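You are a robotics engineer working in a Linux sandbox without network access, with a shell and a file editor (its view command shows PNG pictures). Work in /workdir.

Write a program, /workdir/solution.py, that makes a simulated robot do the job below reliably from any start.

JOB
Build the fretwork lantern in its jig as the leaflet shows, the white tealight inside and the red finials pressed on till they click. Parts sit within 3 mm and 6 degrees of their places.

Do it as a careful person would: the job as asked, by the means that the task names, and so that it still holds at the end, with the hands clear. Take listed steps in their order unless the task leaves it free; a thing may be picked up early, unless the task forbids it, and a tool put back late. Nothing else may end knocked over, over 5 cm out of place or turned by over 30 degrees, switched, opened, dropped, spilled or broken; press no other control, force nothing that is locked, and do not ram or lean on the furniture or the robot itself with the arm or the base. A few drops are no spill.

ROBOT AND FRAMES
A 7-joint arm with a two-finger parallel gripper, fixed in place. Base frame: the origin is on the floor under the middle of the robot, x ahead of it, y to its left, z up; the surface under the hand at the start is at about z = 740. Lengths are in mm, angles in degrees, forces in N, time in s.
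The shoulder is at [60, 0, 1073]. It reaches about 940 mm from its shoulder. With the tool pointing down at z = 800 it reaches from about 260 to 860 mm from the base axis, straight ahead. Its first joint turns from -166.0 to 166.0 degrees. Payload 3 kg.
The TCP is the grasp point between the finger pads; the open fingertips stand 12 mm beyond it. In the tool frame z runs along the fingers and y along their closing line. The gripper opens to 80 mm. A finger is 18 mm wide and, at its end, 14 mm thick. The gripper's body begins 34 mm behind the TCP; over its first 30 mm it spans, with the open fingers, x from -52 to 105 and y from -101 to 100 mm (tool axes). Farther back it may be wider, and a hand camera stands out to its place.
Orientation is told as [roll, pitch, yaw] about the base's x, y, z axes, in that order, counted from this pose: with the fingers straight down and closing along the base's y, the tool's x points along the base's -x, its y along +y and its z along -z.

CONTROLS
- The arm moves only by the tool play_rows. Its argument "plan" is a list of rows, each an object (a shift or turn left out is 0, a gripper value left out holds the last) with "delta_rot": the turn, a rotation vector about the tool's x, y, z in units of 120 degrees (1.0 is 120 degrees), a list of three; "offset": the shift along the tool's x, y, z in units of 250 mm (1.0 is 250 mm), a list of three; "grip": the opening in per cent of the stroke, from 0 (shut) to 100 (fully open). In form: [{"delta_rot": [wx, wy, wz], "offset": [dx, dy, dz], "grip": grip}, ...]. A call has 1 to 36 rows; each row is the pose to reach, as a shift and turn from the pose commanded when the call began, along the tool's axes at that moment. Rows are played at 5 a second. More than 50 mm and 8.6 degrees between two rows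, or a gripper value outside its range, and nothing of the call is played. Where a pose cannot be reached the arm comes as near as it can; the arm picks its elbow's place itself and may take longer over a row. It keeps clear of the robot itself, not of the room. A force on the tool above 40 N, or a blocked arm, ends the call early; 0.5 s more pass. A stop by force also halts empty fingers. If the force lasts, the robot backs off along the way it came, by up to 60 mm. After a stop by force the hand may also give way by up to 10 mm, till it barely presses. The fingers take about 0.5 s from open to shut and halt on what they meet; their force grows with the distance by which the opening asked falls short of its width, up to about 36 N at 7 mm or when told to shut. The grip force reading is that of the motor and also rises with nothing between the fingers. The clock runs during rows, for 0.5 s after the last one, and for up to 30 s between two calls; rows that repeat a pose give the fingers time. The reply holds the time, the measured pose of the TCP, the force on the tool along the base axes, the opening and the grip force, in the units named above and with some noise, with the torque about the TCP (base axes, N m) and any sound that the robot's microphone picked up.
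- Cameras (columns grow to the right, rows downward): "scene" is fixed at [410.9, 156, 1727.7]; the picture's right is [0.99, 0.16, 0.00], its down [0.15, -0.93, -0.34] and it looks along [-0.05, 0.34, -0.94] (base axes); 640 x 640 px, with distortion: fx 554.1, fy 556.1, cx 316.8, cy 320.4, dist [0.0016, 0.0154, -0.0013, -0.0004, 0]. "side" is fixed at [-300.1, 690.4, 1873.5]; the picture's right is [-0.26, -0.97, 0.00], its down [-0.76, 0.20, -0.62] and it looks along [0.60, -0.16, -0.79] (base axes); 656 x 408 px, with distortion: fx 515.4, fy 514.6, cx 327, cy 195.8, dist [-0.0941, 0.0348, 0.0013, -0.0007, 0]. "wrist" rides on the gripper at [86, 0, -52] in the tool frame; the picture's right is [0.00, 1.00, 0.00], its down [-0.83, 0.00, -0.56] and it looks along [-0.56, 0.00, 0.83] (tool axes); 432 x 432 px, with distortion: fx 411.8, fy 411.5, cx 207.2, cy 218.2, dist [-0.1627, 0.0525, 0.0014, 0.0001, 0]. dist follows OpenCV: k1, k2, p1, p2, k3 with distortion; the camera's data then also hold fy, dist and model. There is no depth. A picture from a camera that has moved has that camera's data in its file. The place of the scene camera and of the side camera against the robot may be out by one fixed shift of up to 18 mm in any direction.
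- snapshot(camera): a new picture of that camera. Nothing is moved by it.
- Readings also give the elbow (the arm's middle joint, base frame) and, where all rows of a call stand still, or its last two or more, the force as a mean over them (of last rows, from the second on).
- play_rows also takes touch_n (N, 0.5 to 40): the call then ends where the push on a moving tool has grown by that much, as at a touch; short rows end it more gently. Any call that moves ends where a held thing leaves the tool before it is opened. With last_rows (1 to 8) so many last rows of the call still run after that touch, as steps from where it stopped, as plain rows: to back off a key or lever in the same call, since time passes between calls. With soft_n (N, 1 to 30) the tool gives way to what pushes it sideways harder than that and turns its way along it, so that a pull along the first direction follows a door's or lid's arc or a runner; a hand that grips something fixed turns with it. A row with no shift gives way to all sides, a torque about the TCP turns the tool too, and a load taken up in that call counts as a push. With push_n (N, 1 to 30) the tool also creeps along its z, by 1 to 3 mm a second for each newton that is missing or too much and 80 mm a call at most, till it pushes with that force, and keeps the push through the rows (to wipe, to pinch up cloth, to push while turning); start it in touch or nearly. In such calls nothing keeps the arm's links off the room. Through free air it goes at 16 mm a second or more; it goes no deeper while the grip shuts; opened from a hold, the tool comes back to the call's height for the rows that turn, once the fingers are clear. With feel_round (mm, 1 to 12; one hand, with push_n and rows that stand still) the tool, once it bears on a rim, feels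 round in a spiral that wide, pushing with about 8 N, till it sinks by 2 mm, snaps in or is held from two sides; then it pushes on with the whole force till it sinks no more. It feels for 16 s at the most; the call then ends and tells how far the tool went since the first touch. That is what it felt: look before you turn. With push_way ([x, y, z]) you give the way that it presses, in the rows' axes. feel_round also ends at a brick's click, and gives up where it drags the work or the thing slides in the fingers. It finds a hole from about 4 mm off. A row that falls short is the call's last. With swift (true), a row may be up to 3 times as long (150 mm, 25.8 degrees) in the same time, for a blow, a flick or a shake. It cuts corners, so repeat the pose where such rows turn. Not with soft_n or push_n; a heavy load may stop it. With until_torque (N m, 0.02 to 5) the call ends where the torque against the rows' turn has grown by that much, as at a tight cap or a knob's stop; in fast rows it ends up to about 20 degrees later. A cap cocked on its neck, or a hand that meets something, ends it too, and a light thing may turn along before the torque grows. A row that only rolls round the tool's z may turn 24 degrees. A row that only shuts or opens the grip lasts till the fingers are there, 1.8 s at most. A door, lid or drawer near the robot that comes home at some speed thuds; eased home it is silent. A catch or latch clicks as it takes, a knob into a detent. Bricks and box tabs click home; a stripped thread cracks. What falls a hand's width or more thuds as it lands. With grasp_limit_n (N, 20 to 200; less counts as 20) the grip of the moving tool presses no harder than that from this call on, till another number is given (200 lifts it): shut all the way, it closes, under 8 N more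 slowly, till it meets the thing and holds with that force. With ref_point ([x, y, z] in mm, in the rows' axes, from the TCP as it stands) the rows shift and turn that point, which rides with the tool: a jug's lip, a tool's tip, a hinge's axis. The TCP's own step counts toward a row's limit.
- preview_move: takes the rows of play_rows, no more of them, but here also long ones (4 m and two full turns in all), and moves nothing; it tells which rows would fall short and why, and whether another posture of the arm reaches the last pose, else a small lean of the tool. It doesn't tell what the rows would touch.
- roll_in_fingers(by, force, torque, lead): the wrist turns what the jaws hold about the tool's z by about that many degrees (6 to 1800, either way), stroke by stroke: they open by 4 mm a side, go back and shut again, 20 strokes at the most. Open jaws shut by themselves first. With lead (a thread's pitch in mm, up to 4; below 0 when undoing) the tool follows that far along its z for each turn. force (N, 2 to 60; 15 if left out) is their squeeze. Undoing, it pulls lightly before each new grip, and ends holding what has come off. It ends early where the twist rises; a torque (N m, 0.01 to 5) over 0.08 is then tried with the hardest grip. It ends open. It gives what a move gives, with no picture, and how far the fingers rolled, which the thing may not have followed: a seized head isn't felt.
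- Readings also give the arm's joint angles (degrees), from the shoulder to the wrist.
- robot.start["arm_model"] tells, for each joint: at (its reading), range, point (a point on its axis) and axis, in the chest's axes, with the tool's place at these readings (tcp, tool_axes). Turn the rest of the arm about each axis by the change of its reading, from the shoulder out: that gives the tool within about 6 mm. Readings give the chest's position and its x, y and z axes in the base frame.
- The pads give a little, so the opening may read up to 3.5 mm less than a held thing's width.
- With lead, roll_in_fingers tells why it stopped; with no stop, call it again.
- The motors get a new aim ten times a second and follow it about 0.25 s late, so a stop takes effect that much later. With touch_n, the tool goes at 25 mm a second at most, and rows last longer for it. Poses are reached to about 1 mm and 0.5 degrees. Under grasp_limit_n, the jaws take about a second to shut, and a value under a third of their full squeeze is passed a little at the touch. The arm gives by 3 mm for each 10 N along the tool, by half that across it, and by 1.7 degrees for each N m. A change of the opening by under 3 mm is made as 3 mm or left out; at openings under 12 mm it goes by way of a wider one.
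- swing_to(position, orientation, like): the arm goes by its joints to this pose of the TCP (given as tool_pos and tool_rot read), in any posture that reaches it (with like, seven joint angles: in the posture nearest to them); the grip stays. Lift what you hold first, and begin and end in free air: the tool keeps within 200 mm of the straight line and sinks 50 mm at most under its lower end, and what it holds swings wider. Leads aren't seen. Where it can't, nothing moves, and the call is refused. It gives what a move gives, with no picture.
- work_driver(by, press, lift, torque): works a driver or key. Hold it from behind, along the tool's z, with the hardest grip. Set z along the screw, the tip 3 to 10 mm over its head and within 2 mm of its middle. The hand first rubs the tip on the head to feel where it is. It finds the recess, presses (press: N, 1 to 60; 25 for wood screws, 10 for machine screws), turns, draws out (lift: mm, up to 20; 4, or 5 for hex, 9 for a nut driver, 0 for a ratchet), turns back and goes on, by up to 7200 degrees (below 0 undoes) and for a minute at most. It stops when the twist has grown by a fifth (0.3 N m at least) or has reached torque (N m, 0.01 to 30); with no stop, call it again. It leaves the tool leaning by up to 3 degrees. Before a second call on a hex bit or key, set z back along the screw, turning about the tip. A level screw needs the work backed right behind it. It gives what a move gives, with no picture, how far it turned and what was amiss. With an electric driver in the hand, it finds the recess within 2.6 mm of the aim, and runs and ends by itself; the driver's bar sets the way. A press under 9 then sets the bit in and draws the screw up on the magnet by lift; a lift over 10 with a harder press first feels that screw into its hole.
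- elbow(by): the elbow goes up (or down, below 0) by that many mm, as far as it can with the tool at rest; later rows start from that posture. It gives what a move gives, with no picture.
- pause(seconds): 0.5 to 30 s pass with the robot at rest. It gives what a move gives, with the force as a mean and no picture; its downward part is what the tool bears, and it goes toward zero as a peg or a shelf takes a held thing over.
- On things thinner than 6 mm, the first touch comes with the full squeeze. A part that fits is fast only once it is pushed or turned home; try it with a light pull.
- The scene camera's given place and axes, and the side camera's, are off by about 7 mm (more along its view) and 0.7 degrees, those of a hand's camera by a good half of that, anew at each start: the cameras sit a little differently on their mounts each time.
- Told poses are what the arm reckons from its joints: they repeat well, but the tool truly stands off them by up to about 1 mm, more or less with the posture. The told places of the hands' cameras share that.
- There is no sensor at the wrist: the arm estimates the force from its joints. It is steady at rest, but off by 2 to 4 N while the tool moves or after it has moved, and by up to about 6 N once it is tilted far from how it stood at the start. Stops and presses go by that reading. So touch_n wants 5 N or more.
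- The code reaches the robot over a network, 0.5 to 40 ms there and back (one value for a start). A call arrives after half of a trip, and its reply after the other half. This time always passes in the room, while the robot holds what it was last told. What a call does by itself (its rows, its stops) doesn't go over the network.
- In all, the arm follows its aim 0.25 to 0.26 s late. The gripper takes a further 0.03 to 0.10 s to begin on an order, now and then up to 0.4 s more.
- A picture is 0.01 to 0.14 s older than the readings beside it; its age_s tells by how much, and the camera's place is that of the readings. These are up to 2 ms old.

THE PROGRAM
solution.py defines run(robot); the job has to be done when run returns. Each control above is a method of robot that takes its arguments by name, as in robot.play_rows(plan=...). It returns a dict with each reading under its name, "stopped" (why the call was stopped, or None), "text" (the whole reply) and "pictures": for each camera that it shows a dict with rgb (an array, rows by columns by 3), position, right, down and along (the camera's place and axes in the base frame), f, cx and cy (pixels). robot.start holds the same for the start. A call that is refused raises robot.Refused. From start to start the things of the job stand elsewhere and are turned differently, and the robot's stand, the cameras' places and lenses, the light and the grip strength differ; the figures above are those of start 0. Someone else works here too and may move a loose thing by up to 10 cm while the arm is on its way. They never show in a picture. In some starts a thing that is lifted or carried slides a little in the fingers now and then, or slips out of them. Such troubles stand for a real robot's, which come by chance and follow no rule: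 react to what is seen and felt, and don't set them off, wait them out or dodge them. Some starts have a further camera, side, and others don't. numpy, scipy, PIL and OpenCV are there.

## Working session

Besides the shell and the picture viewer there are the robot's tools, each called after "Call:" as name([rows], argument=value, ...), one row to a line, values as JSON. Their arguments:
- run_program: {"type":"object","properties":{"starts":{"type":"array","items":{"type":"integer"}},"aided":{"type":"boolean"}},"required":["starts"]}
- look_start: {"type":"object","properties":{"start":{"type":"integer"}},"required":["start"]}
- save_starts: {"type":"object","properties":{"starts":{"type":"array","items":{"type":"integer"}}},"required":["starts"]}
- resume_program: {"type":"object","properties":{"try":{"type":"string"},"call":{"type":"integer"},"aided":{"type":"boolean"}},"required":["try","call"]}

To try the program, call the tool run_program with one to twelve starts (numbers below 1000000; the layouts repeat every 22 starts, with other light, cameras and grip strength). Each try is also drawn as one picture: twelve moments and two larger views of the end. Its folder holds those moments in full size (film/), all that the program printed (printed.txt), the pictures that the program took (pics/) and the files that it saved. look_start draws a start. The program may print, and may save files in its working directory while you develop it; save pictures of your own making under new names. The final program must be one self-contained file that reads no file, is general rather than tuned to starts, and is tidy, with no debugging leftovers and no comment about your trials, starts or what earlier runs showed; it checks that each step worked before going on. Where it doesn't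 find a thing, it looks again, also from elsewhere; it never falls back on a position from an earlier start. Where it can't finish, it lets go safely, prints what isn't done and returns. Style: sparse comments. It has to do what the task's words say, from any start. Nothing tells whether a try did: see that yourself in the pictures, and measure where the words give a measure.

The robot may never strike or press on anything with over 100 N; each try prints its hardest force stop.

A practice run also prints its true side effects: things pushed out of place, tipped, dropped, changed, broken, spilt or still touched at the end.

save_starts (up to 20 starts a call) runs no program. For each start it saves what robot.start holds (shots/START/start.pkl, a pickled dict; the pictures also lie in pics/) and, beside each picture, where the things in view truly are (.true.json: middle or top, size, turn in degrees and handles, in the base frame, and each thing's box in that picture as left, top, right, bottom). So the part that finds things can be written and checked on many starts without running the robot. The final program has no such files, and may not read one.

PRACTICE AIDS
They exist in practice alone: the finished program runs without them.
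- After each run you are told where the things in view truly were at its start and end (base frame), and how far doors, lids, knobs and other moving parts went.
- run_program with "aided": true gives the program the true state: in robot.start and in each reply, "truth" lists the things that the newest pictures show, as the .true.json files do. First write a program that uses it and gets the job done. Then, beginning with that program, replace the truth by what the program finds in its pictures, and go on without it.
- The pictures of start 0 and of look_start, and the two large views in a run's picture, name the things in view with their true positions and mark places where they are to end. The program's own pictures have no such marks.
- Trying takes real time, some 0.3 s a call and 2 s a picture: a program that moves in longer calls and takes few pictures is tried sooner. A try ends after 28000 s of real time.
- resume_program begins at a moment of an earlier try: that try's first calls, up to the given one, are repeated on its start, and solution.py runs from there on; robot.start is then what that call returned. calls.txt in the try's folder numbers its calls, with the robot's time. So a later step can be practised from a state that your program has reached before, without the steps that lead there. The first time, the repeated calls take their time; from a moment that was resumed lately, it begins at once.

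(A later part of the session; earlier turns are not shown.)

```bash
cd /workdir && wc -l src/*.py && cat mk && ls runs | tail -5 && ls w dev
```

```text
  141 src/10_core.py
  247 src/20_view.py
   94 src/30_arm.py
  121 src/40_kit.py
   53 src/50_room.py
  173 src/60_bench.py
  143 src/70_hand.py
  518 src/80_job.py
 1490 total
#!/bin/bash
cd /workdir
if [ "$1" = final ]; then cat src/*.py | grep -v '^ *note(' > solution.py; else cat src/*.py dev/debug.py "$@" > solution.py; fi
python3 -m pyflakes solution.py 2>/dev/null | head; python3 -c "import ast;ast.parse(open('solution.py').read())"; wc -l solution.py
019_start21
019_start3
019_start5
020_start15
021_start15
dev:
debug.py
drop.py
e1.py
e2.py
e3.py
e4.py
e5.py
e6.py
e7.py
e8.py
e9.py
f1.py
lib0.py
p1.py
p2.py
res.py

w:
a.png
all.txt
b.png
ba.py
ba2.py
cache
cam.py
conf.py
d1.npy
dry.py
env.py
far.py
fing.py
geo.py
geo2.py
h3.py
h4.py
hard.py
hold.py
hold2.py
hold3.py
hunt.py
hunt2.py
kin.py
lay.py
log.pkl
m0.png
m1.png
m2.png
m3.png
meas.py
mkres.py
mont.py
show.py
sites.py
slides.py
slips.py
sub.py
t.py
t1.py
t2.py
t3.py
white.py
why.py
```

```bash
cd /workdir && cat src/10_core.py src/20_view.py src/30_arm.py
```

```text
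"""Builds the fretwork lantern: tealight, posts, panels, roof, finials."""
import contextlib

import cv2
import numpy as np
from scipy import ndimage
from scipy.optimize import least_squares
from scipy.spatial.transform import Rotation

X, Y, Z = np.eye(3)
TOOL_DOWN = np.diag([-1.0, 1.0, -1.0])


class Trouble(Exception):
    """A step that could not be done."""


class Mishap(Trouble):
    """Something went wrong that a fresh look may put right."""


def vec(*v):
    return np.array(v, float)


def unit(v):
    return v / np.linalg.norm(v, axis=-1, keepdims=True)


def turn(rotvec):
    return Rotation.from_rotvec(np.asarray(rotvec, float), degrees=True).as_matrix()


def turn_of(R):
    return Rotation.from_matrix(R).as_rotvec(degrees=True)


def Rz(angle):
    return turn(Z * angle)


def tool(yaw, pitch=0.0, roll=0.0):
    return Rotation.from_euler("xyz", [roll, pitch, yaw], degrees=True).as_matrix() @ TOOL_DOWN


def heading(v):
    return float(np.degrees(np.arctan2(v[1], v[0])))


def wrap(angle, period=360.0):
    return (angle + period / 2) % period - period / 2


def best(scored):
    return max(scored, key=lambda item: item[0])


class Pose:
    def __init__(self, p=(0, 0, 0), R=np.eye(3)):
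        self.p, self.R = np.array(p, float), np.array(R, float)

    def __matmul__(self, other):
        return Pose(self(other.p), self.R @ other.R)

    def __call__(self, points):
        return np.asarray(points, float) @ self.R.T + self.p

    def __add__(self, shift):
        return Pose(self.p + shift, self.R)

    def inv(self):
        return Pose(-self.R.T @ self.p, self.R.T)

    def nudged(self, d):
        """Shifted by d[:3] and turned by d[3:], both in its own axes."""
        return self @ Pose(d[:3], turn(d[3:6]))

    def toward(self, other, share):
        return Pose(self.p + (other.p - self.p) * share, self.R @ turn(turn_of(self.R.T @ other.R) * share))

    def gap(self, other):
        return np.linalg.norm(other.p - self.p), np.linalg.norm(turn_of(self.R.T @ other.R))

    def at_height(self, z):
        return Pose([self.p[0], self.p[1], z], self.R)

    def turned(self, frame, angle):
        """Turned about the frame's z axis."""
        return frame @ Pose(R=Rz(angle)) @ frame.inv() @ self

    @property
    def yaw(self):
        return heading(self.R[:, 0])


class Chain:
    """Kinematics of the arm, for many postures at once."""

    def __init__(self, start):
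        model = start["arm_model"]
        chest = Pose(start["chest position"], np.array(start["chest axes"]).T)
        self.zero = np.array(model["at"])
        self.low, self.high = np.array(model["range"]).T
        self.points = chest(model["point"])
        self.axes = unit(np.array(model["axis"]) @ chest.R.T)
        self.tcp = chest @ Pose(model["tcp"], np.array(model["tool_axes"]).T)
        self.cross = np.array([np.cross(a, np.eye(3)).T for a in self.axes])

    def forward(self, q):
        angle = np.radians(np.atleast_2d(q) - self.zero)
        R, t = np.tile(np.eye(3), (len(angle), 1, 1)), np.zeros((len(angle), 3))
        axes, points = [], []
        for a, axis, point, K in zip(angle.T, self.axes, self.points, self.cross):
            axes.append(R @ axis)
            points.append(R @ point + t)
            R = R @ (np.eye(3) + np.sin(a)[:, None, None] * K + (1 - np.cos(a))[:, None, None] * (K @ K))
            t = points[-1] - R @ point
        return R @ self.tcp.p + t, R @ self.tcp.R, np.stack(axes, 1), np.stack(points, 1)

    def inverse(self, poses, seed=None):
        """Easy postures for the poses, and by how many degrees each stays off the joint limits."""
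        p, R = np.array([a.p for a in poses]), np.array([a.R for a in poses])
        if seed is None:
            q = np.tile(vec(0, 15, 0, 115, 0, 50, 0), (len(p), 1))
            wrist = p - 207 * R[:, :, 2]
            q[:, 0] = np.degrees(np.arctan2(wrist[:, 1], wrist[:, 0] - self.points[0, 0]))
            middle = (self.low[6] + self.high[6]) / 2
            q[:, 6] = middle + wrap(q[:, 0] - np.degrees(np.arctan2(-R[:, 0, 1], R[:, 1, 1])) - middle)
        else:
            q = np.broadcast_to(seed, (len(p), 7)).copy()
        for step in range(40):
            p_now, R_now, axes, points = self.forward(q)
            miss = np.c_[(p - p_now) / 300, Rotation.from_matrix(R @ R_now.transpose(0, 2, 1)).as_rotvec()]
            J = np.concatenate([np.cross(axes, p_now[:, None] - points) / 300, axes], 2).transpose(0, 2, 1)
            wish = np.clip(self.low + 25 - q, 0, None) - np.clip(q - self.high + 25, 0, None)
            wish = np.radians(wish - np.clip(q * vec(0, 0, 0.3, 0, 0.06, 0, 0), -4, 4)) * (step < 32)
            gain = np.linalg.solve(J @ J.transpose(0, 2, 1) + 1e-3 * np.eye(6), miss[..., None] - J @ wish[..., None])
            dq = np.degrees(wish + (J.transpose(0, 2, 1) @ gain)[..., 0])
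            q = np.clip(q + dq / np.maximum(1, np.abs(dq).max(1, keepdims=True) / 20), self.low, self.high)
        spare = np.minimum(q - self.low - vec(0, 0, 0, 24, 0, 0, 0), self.high - q).min(1)
        return q, np.where(np.abs(miss).max(1) < 2e-3, spare, -1.0)


# ---------------------------------------------------------------- pictures

class View:
    """A picture with its lens and the camera's pose."""

    def __init__(self, picture, pose=None):
        self.rgb = np.asarray(picture["rgb"])
        self.smooth = cv2.GaussianBlur(self.rgb.astype(np.float32), (0, 0), 0.6)
        axes = np.array([picture["right"], picture["down"], picture["along"]]).T
        self.pose = pose or Pose(picture["position"], Rotation.from_matrix(axes).as_matrix())
        self.focal = vec(picture["f"], picture.get("fy", picture["f"]))
        self.centre = vec(picture["cx"], picture["cy"])
        self.dist = np.array(picture.get("dist", np.zeros(5)), float)
        self.hidden = np.zeros(self.rgb.shape[:2], np.uint8)
        self.hand, self.evidence = None, {}
        self.depth = np.full(self.hidden.shape, np.inf)

    def project(self, points, pose=None):
        pose = pose or self.pose
        c = (np.asarray(points, float) - pose.p) @ pose.R
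        depth = np.maximum(c[..., 2], 1e-3)
        x, y = np.clip(c[..., 0] / depth, -1.2, 1.2), np.clip(c[..., 1] / depth, -1.2, 1.2)
        k1, k2, p1, p2, k3 = self.dist
        r = x * x + y * y
        g = 1 + r * (k1 + r * (k2 + r * k3))
        bent = [x * g + 2 * p1 * x * y + p2 * (r + 2 * x * x), y * g + p1 * (r + 2 * y * y) + 2 * p2 * x * y]
        return np.stack(bent, -1) * self.focal + self.centre

    def rays(self, pixels):
        flat = (np.asarray(pixels, float).reshape(-1, 1, 2) - self.centre) / self.focal
        flat = cv2.undistortPoints(flat, np.eye(3), self.dist)[:, 0]
        return np.c_[flat, np.ones(len(flat))] @ self.pose.R.T

    def on_level(self, pixels, z):
        rays = self.rays(pixels)
        return self.pose.p + rays * ((z - self.pose.p[2]) / rays[:, 2])[:, None]

    def sample(self, pixels, image=None):
        uv = np.asarray(pixels, np.float32)
        image = self.smooth if image is None else image
        flat = uv.reshape(-1, uv.shape[-2], 2)
        out = cv2.remap(image, flat[..., 0], flat[..., 1], cv2.INTER_LINEAR, borderMode=cv2.BORDER_REPLICATE)
        return out.reshape(uv.shape[:-1] + image.shape[2:])

    def nearest(self, pixels, image):
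        at = np.clip(np.rint(pixels), 0, np.array(image.shape[1::-1]) - 1).astype(int)
        return image[at[..., 1], at[..., 0]]

    def sees(self, pixels, border=3):
        inside = ((pixels >= border) & (pixels < np.array(self.rgb.shape[1::-1]) - border)).all(-1)
        return inside & (self.nearest(pixels, self.hidden) == 0)

    def block(self, boxes):
        """Notes for each pixel how far ahead the nearest of the boxes is."""
        rays = self.rays(np.indices(self.depth.shape)[::-1].reshape(2, -1).T)
        for box in boxes:
            ends = (np.outer((-1, 1), box.half) - box.pose.inv()(self.pose.p))[..., None] / (rays @ box.pose.R).T
            enter, leave = ends.min(0).max(0), ends.max(0).min(0)
            self.depth = np.minimum(self.depth, np.where((enter > 0) & (enter < leave), enter, np.inf).reshape(self.depth.shape))

    def unblocked(self, points, pixels):
        return (points - self.pose.p) @ self.pose.R[:, 2] < self.nearest(pixels, self.depth) + 5

    def cover(self, points, mask=None, grow=2):
        """Marks the convex hull of the points in the mask, by default as hidden."""
        mask = self.hidden if mask is None else mask
        hull = cv2.convexHull(np.rint(self.project(points)).astype(np.int32))
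        cv2.fillConvexPoly(mask, hull, 1)
        if grow:
            cv2.polylines(mask, [hull], True, 1, 2 * grow + 1)
        return mask


class Edges:
    """Points on a thing's outline: place, direction, way out, and the change of colour on the way out."""

    def __init__(self, at, along, out, change):
        self.at = np.array(at, float).reshape(-1, 3)
        self.along, self.out, self.change = (
            np.broadcast_to(np.asarray(a, float), self.at.shape) for a in (along, out, change))

    def __len__(self):
        return len(self.at)

    def __add__(self, other):
        return Edges(*(np.vstack(pair) for pair in zip(self.parts(), other.parts())))

    def __radd__(self, zero):
        return self

    def __getitem__(self, pick):
        return Edges(*(a[pick] for a in self.parts()))

    def parts(self):
        return self.at, self.along, self.out, self.change

    def placed(self, pose):
        return Edges(pose(self.at), self.along @ pose.R.T, self.out @ pose.R.T, self.change)

    def facing(self, eye):
        """The sine by which each edge's outer side looks at the eye."""
        return (unit(eye - self.at) * self.out).sum(1)


def line(a, b, out, change, step=2.5):
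    a, b = np.asarray(a, float), np.asarray(b, float)
    return Edges(np.linspace(a, b, max(2, int(np.linalg.norm(b - a) / step) + 1)), unit(b - a), out, change)


def circle(centre, radius, change, count=24):
    a = np.linspace(0, 2 * np.pi, count, endpoint=False)
    out = np.c_[np.cos(a), np.sin(a), 0 * a]
    return Edges(np.asarray(centre, float) + radius * out, np.cross(Z, out), out, change)


def oblong(centre, half_x, half_y, change, step=2.5, trim=1.5):
    centre = np.asarray(centre, float)
    return sum(line(centre + s * a * u - (b - trim) * v, centre + s * a * u + (b - trim) * v, s * u, change, step)
               for a, u, b, v in ((half_x, X, half_y, Y), (half_y, Y, half_x, X)) for s in (1, -1))


def corners(low, high):
    return np.array([[x, y, z] for x in (low[0], high[0]) for y in (low[1], high[1]) for z in (low[2], high[2])], float)


def normals(view, edges):
    uv = view.project(edges.at)
    t = view.project(edges.at + 0.2 * edges.along) - uv
    n = np.c_[-t[:, 1], t[:, 0]] / (np.linalg.norm(t, axis=1, keepdims=True) + 1e-9)
    side = ((view.project(edges.at + 0.2 * edges.out) - uv) * n).sum(1)
    return uv, n * np.where(side < 0, -1, 1)[:, None]


def contrast(step, change):
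    """How strongly a colour step is of the expected kind; no expectation takes any step."""
    size = np.linalg.norm(change, axis=-1)
    return np.where(size > 0, (step * change).sum(-1) / (size + 1e-9), 0.6 * np.linalg.norm(step, axis=-1))


def trace(view, edges, reach):
    """Looks across each edge for the step in colour. Gives pixels, normals, found and in view."""
    uv, n = normals(view, edges)
    s = np.arange(-reach - 1.5, reach + 1.6, 0.25)
    profile = view.sample(uv[:, None] + n[:, None] * s[:, None])
    step, s = contrast(profile[:, 4:] - profile[:, :-4], edges.change[:, None]), s[2:-2]
    best = (step * (1 - 0.4 * (s / (reach + 1)) ** 2)).argmax(1)
    peak = step[np.arange(len(best)), best]
    weight = np.clip(step - 0.6 * peak[:, None], 0, None) * (np.abs(s - s[best][:, None]) < 1.6)
    offset = (weight * s).sum(1) / (weight.sum(1) + 1e-9)
    found = uv + n * offset[:, None]
    seen = view.sees(uv) & view.unblocked(edges.at, uv)
    return found, n, seen & view.sees(found) & (peak > 2.5) & (np.abs(offset) < reach), seen


def response(view, edges, shifts, gap=2.0):
    """For each shift of the edges, how well the picture bears them out (to 1)."""
    uv, n = view.project(edges.at + shifts[:, None]), gap * normals(view, edges)[1]
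    step = contrast(view.sample(uv + n) - view.sample(uv - n), edges.change)
    return (np.clip(step / 20, -0.5, 1) * view.sees(uv)).mean(1)


def grid(frame, reach, step):
    """Shifts in the frame's plane."""
    span = step * np.arange(-np.ceil(reach / step), np.ceil(reach / step) + 1)
    return (span[:, None, None] * frame.R[:, 0] + span[:, None] * frame.R[:, 1]).reshape(-1, 3)


def fit(sights, place, spread, reaches=(5, 3, 2, 1.5), start=None):
    """Fits the pose place(x) to (view, edges) pairs; spread is how far each of x is expected to go.

    Gives x and the share of the edges in view that agree with it.
    """
    spread = np.asarray(spread, float)
    x = np.zeros(len(spread)) if start is None else np.array(start, float)
    for reach in reaches:
        traced = [(view, edges.at, *trace(view, edges.placed(place(x)), reach)) for view, edges in sights]

        def misses(x):
            pose = place(x)
            return np.concatenate([((view.project(pose(at[ok])) - found[ok]) * n[ok]).sum(1)
                                   for view, at, found, n, ok, _ in traced])

        soft = max(0.4, reach / 5)
        x = least_squares(lambda x: np.r_[soften(misses(x), soft), x / spread], x, method="lm", max_nfev=200).x
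    in_view = sum(seen.sum() for *_, seen in traced)
    return x, (np.abs(misses(x)) < 1.0).sum() / max(in_view, 8)


def soften(miss, scale):
    """Residuals whose squares add up to a Cauchy loss."""
    return np.sign(miss) * scale * np.sqrt(np.log1p((miss / scale) ** 2))


def lathe(*profile):
    """Points round the z axis for (radius, height) pairs."""
    return np.vstack([circle([0, 0, z], r, 0, 48).at for r, z in profile])


def silhouette(pieces, eye, change, step=2.0):
    """The outline of convex pieces, each given by its points, as seen from the eye."""
    ahead = unit(np.vstack(pieces).mean(0) - eye)
    across = np.linalg.svd(ahead[None])[2][1:]

    def flat(points):
        return (500 * ((points - eye) @ across.T) / ((points - eye) @ ahead)[:, None]).astype(np.float32)

    rims = [piece[cv2.convexHull(flat(piece), returnPoints=False)[:, 0]] for piece in pieces]
    outline = []
    for rim in rims:
        sides = np.roll(rim, -1, 0) - rim
        ends = np.cumsum(np.linalg.norm(np.cross(sides, ahead), axis=1))
        marks = np.arange(step / 2, ends[-1], step)
        i = np.searchsorted(ends, marks)
        at = rim[i] + sides[i] * (1 - (ends[i] - marks) / np.diff(ends, prepend=0)[i])[:, None]
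        out = unit(np.cross(sides[i], at - eye))
        out *= np.sign(((at - rim.mean(0)) * out).sum(1))[:, None]
        free = np.ones(len(at), bool)
        for other in (flat(other) for other in rims if other is not rim):
            free &= [cv2.pointPolygonTest(other, uv.tolist(), True) < -0.5 for uv in flat(at)]
        outline.append(Edges(at, np.cross(out, unit(at - eye)), out, change)[free])
    return sum(outline)


def refine(views, shape, pose, frame, spread, reaches=(5, 3, 2, 1.5)):
    """Fits a shape's pose; spread is its expected shift and turn in the frame. Gives the share that agrees, and the pose."""
    def place(x):
        return frame.nudged(x) @ frame.inv() @ pose

    x = np.zeros(6)
    for stage in (reaches[:2], reaches[2:]):
        x, share = fit([(view, shape.edges(view, place(x))) for view in views], place, spread, stage, x)
    return share, place(x)


def locate(view, shape, guesses, frame, reach, spread):
    """Searches the frame's plane round each guess, and refines the best."""
    pixel = np.linalg.norm(frame.p - view.pose.p) / view.focal[0]
    gap = np.clip(reach / pixel / 10, 1.5, 4)
    shifts, found = grid(frame, reach, gap * pixel), []
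    for guess in guesses:
        score = response(view, shape.edges(view, guess).placed(guess), shifts, gap)
        score -= 0.05 * np.linalg.norm(shifts, axis=1) / reach
        found.append((score.max(), guess, shifts[score.argmax()]))
    found.sort(key=lambda item: -item[0])
    return best(refine([view], shape, guess + shift, frame + shift, spread) for _, guess, shift in found[:3])


# ---------------------------------------------------------------- the arm

FINGER_HALF, FINGER_END, PAD_THICK = 9.0, 9.5, 9.43
TILT = np.radians(34.25)
MOUNT = Pose([86.4, 0, -52], [[0, -np.cos(TILT), -np.sin(TILT)], [1, 0, 0], [0, -np.sin(TILT), np.cos(TILT)]])


class Arm:
    """Moves and looks in true coordinates, given the joints' zero errors and the camera's true mount."""

    def __init__(self, robot):
        self.robot, self.chain = robot, Chain(robot.start)
        self.mount, self.joint_error = MOUNT, np.zeros(7)
        self.read(robot.start)
        self.aim = self.pose

    def read(self, reply):
        self.reply, self.stopped = reply, reply.get("stopped")
        roll, pitch, yaw = reply["tool_rot"]
        self.told = Pose(reply["tool_pos"], tool(yaw, pitch, roll))
        self.q, self.width = np.array(reply["joint angles"], float), float(reply["width"])
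        self.force = np.array(reply["contact_force"], float)
        self.joints = [a[0] for a in self.chain.forward(self.q)[2:]]
        self.pose = self.corrected(self.told, self.joints, self.joint_error)

    @staticmethod
    def corrected(told, joints, error):
        axes, points = joints
        return Pose(told.p + np.radians(error) @ np.cross(axes, told.p - points), turn(error @ axes) @ told.R)

    def play(self, poses, grip=None, **options):
        back = self.aim.inv()
        rows = [{"offset": (d.p / 250).tolist(), "delta_rot": (turn_of(d.R) / 120).tolist()}
                for d in (back @ pose for pose in poses)]
        if grip is not None:
            for row in rows:
                row["grip"] = float(np.clip(grip / 0.8, 0, 100))
        self.read(self.robot.play_rows(plan=rows, **options))
        self.aim = self.pose if self.stopped else poses[-1]
        return not self.stopped

    def move(self, *path, step=40.0, rest=0, **options):
        """Straight lines through the poses, step mm a row. False if something stopped it."""
        poses, last = [], self.aim
        for goal in path:
            far, round_by = last.gap(goal)
            count = max(1, int(np.ceil(max(far / step, round_by / 8))))
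            poses += [last.toward(goal, (i + 1) / count) for i in range(count)]
            last = goal
        poses += [last] * rest
        return all(self.play(poses[i:i + 36], **options) for i in range(0, len(poses), 36))

    def settle(self, goal, point=(0, 0, 0), within=0.6):
        """Takes out what the servos leave over, for a point that rides with the tool."""
        for gain in (1.0, 0.6, 0.5, 0.4):
            miss = goal(point) - self.pose(point)
            if np.linalg.norm(miss * vec(1, 1, 0.4)) < within:
                break
            self.aim = goal + -gain * miss
            self.move(goal)
        self.aim = goal

    def swing(self, posture):
        path = [Pose(p, R) for p, R in zip(*self.chain.forward(np.linspace(self.q, posture, 12))[:2])]
        angles = Rotation.from_matrix(path[-1].R @ TOOL_DOWN).as_euler("xyz", degrees=True)
        try:
            self.read(self.robot.swing_to(position=path[-1].p.tolist(), orientation=angles.tolist(), like=posture.tolist()))
        except self.robot.Refused:
            note("REFUSED", None, self.q, posture)
            return self.move(*path, touch_n=15)
        self.aim = self.pose
        return not self.stopped

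    def grip(self, opening, limit=200):
        self.play([self.aim] * 2, opening, grasp_limit_n=limit)
        return self.width

    def look(self):
        picture = self.robot.snapshot(camera="wrist")["pictures"]["wrist"]
        view = View(picture)
        view.told = Pose(self.told.p, view.pose.R @ MOUNT.R.T)
        view.joints, view.width = self.joints, self.width
        view.hand = self.corrected(view.told, self.joints, self.joint_error)
        view.pose = view.hand @ self.mount
        for side in (1, -1):
            inner = side * (self.width / 2 - 1.5)
            view.cover(view.hand(corners([-10, inner, -12], [10, inner + side * 17, FINGER_END + 1])))
            view.cover(view.hand(corners([-11, inner + side * 8, -30], [11, inner + side * 30, -4])))
        return view

    def overview(self, camera="scene"):
        return View(self.robot.snapshot(camera=camera)["pictures"][camera])
```

```bash
cd /workdir && cat src/40_kit.py src/50_room.py
```

```text
# ---------------------------------------------------------------- the kit
# The site's frame lies on the table under the jig's middle, with y toward the racks.

TABLE, BASE_TOP, RECESS, POST_HEIGHT, PEG_TOP, ROOF_THICK, SPAN = 740.0, 22.0, 14.5, 100.0, 122.0, 10.0, 48.0
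TENON, SLOT_DEPTH = 17.0, 20.0
RACK_PLACES, POST_ROW, PANEL_ROW = (-84, -28, 28, 84), 170.0, 290.0
CORNERS = ((-1, -1), (1, -1), (1, 1), (-1, 1))
ANY, LIGHTER, DARKER = (0, 0, 0), (1, 1, 1), (-1, -1, -1)
OFF_WOOD, ONTO_WOOD, OFF_RED, OFF_PINE = (-1, 0, 0.8), (0.7, 0, -1), (-1, 1.3, 0), (-1, -1, 0.3)


class Box:
    def __init__(self, low, high, pose=Pose()):
        low, high = np.asarray(low, float), np.asarray(high, float)
        self.pose, self.half = pose @ Pose((low + high) / 2), (high - low) / 2

    def placed(self, pose, grow=0.0):
        return Box(-self.half - grow, self.half + grow, pose @ self.pose)

    def corners(self, grow=0.0):
        return self.pose(corners(-self.half - grow, self.half + grow))


class Shape:
    """Convex pieces, the change of colour off their outline, marks on faces that look up, a point to press on,
    and by colour some points that show it."""

    def __init__(self, name, pieces, change, marks=None, top=None, **dabs):
        self.name, self.pieces, self.change, self.marks, self.top, self.dabs = name, pieces, change, marks, top, dabs
        self.boxes = [Box(piece.min(0), piece.max(0)) for piece in pieces]
        self.middle = self.boxes[0].pose.p

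    def edges(self, view, pose):
        eye = pose.inv()(view.pose.p)
        edges = silhouette(self.pieces, eye, self.change, max(1.0, np.linalg.norm(eye - self.middle) / 150))
        return edges + self.marks if self.marks and eye[2] > self.marks.at[:, 2].max() else edges


def square(half, bottom, top):
    return corners([-half, -half, bottom], [half, half, top])


def rings(count, *profile):
    return np.vstack([circle([0, 0, z], r, 0, count).at for r, z in profile])


def mirrored(*points):
    return np.array([(side * x, 0, z) for x, z in points for side in (1, -1)], float)


TEALIGHT = Shape("tealight", [lathe((19.1, 0), (19.1, 17))], ANY, circle([0, 0, 17], 19.1, DARKER, 48), white=rings(8, (16, 16), (8, 16)))
PEG = Shape("peg", [lathe((3.6, POST_HEIGHT), (3.6, PEG_TOP - 5), (1.7, PEG_TOP))], OFF_PINE)
POST = Shape("post", [square(10, 0, POST_HEIGHT), np.vstack([square(6, -15, 0), square(4.3, -17, -15)]), *PEG.pieces], ANY, top=PEG_TOP * Z,
             dark=np.vstack([square(3, -14, -7), *(square(8, z, z + 19) for z in (2, 40, 79))]), pine=np.outer(range(104, 121, 2), Z))
PANEL = Shape("panel", [np.vstack([corners([-42.5, -2, 3], [42.5, 2, 99.5]), corners([-39.5, -2, 0], [39.5, 2, 3])])], OFF_PINE, top=99.5 * Z,
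              pine=mirrored((12, 4), (38, 5), (39, 28), (39, 50), (39, 72), (39, 96), (12, 96), (24, 81), (28, 75)),
              dark=mirrored((4, 78), (23, 20), (8, 20)))
ROOF = Shape("roof", [np.vstack([square(65, 0, ROOF_THICK - 1.5), square(63.5, 0, ROOF_THICK)]), lathe((23.3, ROOF_THICK), (23.3, 28.5), (22, 30))],
             OFF_WOOD, sum(circle([i * SPAN, j * SPAN, 9.6], 4, (1, 0, 0), 16) for i, j in CORNERS), (-14, -14, 30),
             dark=np.vstack([square(62, 2, 8), rings(4, (62, 5), (21, 28)), rings(8, (45, 5))]))
FINIAL = Shape("finial", [lathe((9.7, 0), (9.8, 13), (8.3, 17.6), (3.4, 22)), lathe((3.4, 22), (2.6, 25))], OFF_RED, top=25 * Z,
               red=rings(6, (8.5, 1), (8.5, 13), (1.5, 23)))
KIT = {TEALIGHT: 1, POST: 4, PANEL: 4, ROOF: 1, FINIAL: 4}

JIG = [Box([-45, -84, 0], [45, 84, 12]), Box([-84, -45, 0], [84, 45, 12]), Box([-65, -65, 0], [65, 65, BASE_TOP])]
LANTERN = Box([-66, -66, 0], [66, 66, 157])
RACKS = [Box([-120, POST_ROW - 22, 0], [120, POST_ROW + 22, 22]), Box([-110, PANEL_ROW - 55, 0], [110, PANEL_ROW + 55, 24])]
SCREWS = sum(circle([i * a, j * b, 12.05], 3.56, ONTO_WOOD, 16) for i, j in CORNERS for a, b in ((74.78, 32.88), (32.88, 74.78)))
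BASE_MARKS = sum(oblong([i * SPAN, j * SPAN, BASE_TOP - 1], 6.3, 6.3, (1, 0, 0)) for i, j in CORNERS)
BASE_IN_JIG = Shape("base", [box.corners() for box in JIG], OFF_WOOD, SCREWS + BASE_MARKS)
POST_PLACES = [Pose([x, POST_ROW, BASE_TOP]) for x in RACK_PLACES]
PANEL_PLACES = [Pose([x, PANEL_ROW, 4], Rz(90)) for x in RACK_PLACES]
SITE = Shape("site", [box.corners() for box in JIG + RACKS] + [place(POST.pieces[0]) for place in POST_PLACES]
             + [place(PANEL.pieces[0]) for place in PANEL_PLACES], OFF_WOOD)
LEAN = Pose(R=turn(30 * Y))
LEAFLET = Shape("leaflet", [LEAN(corners([0, -212, 0], [1, 212, 305]))], DARKER)
LEAFLET_STAND = [Box([0, -212, 0], [4, 212, 306], LEAN), Box([0, -212, -5], [190, 212, 0]), Box([0, -130, 0], [165, 130, 306], LEAN)]
LYING, ON_SHOULDER = Pose([-12.5, 0, 9.8], turn(90 * Y)), Pose([-12, 0, 13.1], turn(106.5 * Y))
AT_REST = {TEALIGHT: Pose(), POST: Pose([-50, 0, 10], turn(90 * Y)), ROOF: Pose(), FINIAL: LYING}
STEADY = {TEALIGHT: 120, ROOF: 25}
ON_TABLE = (30, 30, 0.01, 0.01, 0.01, 30)


def warmth(rgb):
    return np.log((rgb[..., 0] + 4) / (rgb[..., 2] + 4))


def colours(view):
    """Masks of what is wooden, dark wood, pine, red and white, told against the grey of the table."""
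    rgb, clear = view.smooth, view.hidden == 0
    grey = clear & (np.abs(warmth(rgb)) < 0.4) & (rgb.sum(2) > 0.7 * np.percentile(rgb.sum(2)[clear], 70))
    rgb = rgb * (128 / np.median(rgb[grey], axis=0))
    ruddy, yellow = -np.diff(np.log(rgb + 4)).transpose(2, 0, 1)
    red = rgb @ vec(1, -2, 1) > 0.19 * rgb.sum(2) + 10
    pine = (yellow > np.maximum(0.3, 1.4 * ruddy)) & (ruddy < 0.42)
    white = (rgb.min(2) > 165) | ((rgb[..., 0] > 140) & (np.abs(warmth(rgb) - 0.16) < 0.09))
    masks = {"wood": (warmth(rgb) > 0.42) & ~red, "dark": (ruddy > 0.38) & ~pine & ~red, "pine": pine, "red": red, "white": white}
    return {colour: mask & clear for colour, mask in masks.items()}


def find_site(view, near, reach, yaws):
    """Matches the plan of jig and racks to the wooden parts of the picture. Gives the pose and the match (to 1)."""
    step, size = 4.0, 95
    span = step * np.arange(-size - reach // step, size + reach // step + 1)
    uv = view.project(np.stack(np.broadcast_arrays(near[0] + span, near[1] + span[:, None], TABLE + 20), -1))
    seen = view.sees(uv).astype(np.float32)
    wood = (2 * view.sample(uv, colours(view)["wood"].astype(np.float32)) - 1) * seen
    found = (-1, None)
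    for yaw in yaws:
        plan = np.zeros((2 * size + 1,) * 2, np.uint8)
        for box in JIG + RACKS:
            cv2.fillConvexPoly(plan, cv2.convexHull(np.rint((box.corners(-2) @ Rz(yaw).T)[:, :2] / step + size).astype(np.int32)), 1)
        plan = 2 * plan.astype(np.float32) - cv2.dilate(plan, cv2.getStructuringElement(cv2.MORPH_ELLIPSE, (15, 15)))
        score = cv2.matchTemplate(wood, plan, cv2.TM_CCORR)
        _, top, _, (i, j) = cv2.minMaxLoc(score)
        if top > found[0]:
            in_view = (np.abs(plan) * seen[j:j + len(plan), i:i + len(plan)]).sum()
            found = top, Pose([near[0] + span[i + size], near[1] + span[j + size], TABLE], Rz(yaw)), top / in_view
    return found[1:]


# ---------------------------------------------------------------- keeping clear

BODY = [Box([-32, -103, -105], [32, 103, -60]), Box([-26, -102, -60], [26, 102, -34]), Box([-54, -45, -95], [-26, 45, -41]),
        Box([26, -18, -95], [110, 18, -40]), Box([-52, -98, -155], [52, 112, -105]), Box([-52, -52, -295], [52, 52, -155])]
FINGER = [Box([-half, 0, back], [half, thick, front])
          for half, thick, back, front in ((9, 14, -6, 12), (10, 17.5, -10, -6), (10, 21, -15, -10), (11, 26.5, -34, -15))]
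FOREARM = [Box([-400, -62, -62], [-58, 135, 62])] + [Box([-58, -62, -28], [58, 135, 28], Pose(R=turn(angle * Y))) for angle in (0, 60, 120)]
FAR_ENOUGH = 40.0


def table_top(height=TABLE):
    return Box([-1500, -1500, -100], [1500, 1500, height])


def stacked(boxes):
    return np.array([b.pose.p for b in boxes]), np.array([b.pose.R for b in boxes]), np.array([b.half for b in boxes])


def carried(boxes, p, R):
    """The boxes at each of the poses: middles, axes and half sizes, by pose and box."""
    middle, axes, half = stacked(boxes)
    return p[:, None] + middle @ R.transpose(0, 2, 1), R[:, None] @ axes, np.tile(half, (len(p), 1, 1))


def fingers(p, R, width):
    sides = (carried(FINGER, p + side[:, :, 1] * np.reshape(width, (-1, 1)) / 2, side) for side in (R, R @ Rz(180)))
    return [np.concatenate(pair, 1) for pair in zip(*sides)]


def links(chain, q):
    _, _, axes, points = chain.forward(q)
    return carried(FOREARM, points[:, 5], np.stack([axes[:, 4], axes[:, 5], np.cross(axes[:, 4], axes[:, 5])], -1))


def clearance(moving, fixed):
    """By pose, the least gap between the moving boxes and the fixed ones; negative where they overlap."""
    (p, R, half), (fixed_p, fixed_R, fixed_half) = moving, stacked(fixed)
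    extent, fixed_extent = (np.abs(R) * half[..., None, :]).sum(-1), (np.abs(fixed_R) * fixed_half[:, None]).sum(-1)
    rough = (np.abs(p[:, :, None] - fixed_p) - extent[:, :, None] - fixed_extent).max(-1)
    n, k, m = np.nonzero(rough < FAR_ENOUGH)
    a, b = R[n, k].transpose(0, 2, 1), fixed_R[m].transpose(0, 2, 1)
    ways = np.concatenate([a, b, unit(np.cross(a[:, :, None], b[:, None]).reshape(-1, 9, 3) + 1e-7)], 1)
    gaps = (np.abs(ways @ (p[n, k] - fixed_p[m])[..., None]) - np.abs(ways @ R[n, k]) @ half[n, k, :, None]
            - np.abs(ways @ fixed_R[m]) @ fixed_half[m, :, None])
    least = np.full(len(p), FAR_ENOUGH)
    np.minimum.at(least, n, gaps.max((1, 2), initial=-1e3))
    return least


def as_arrays(poses):
    return np.array([a.p for a in poses]), np.array([a.R for a in poses])
```

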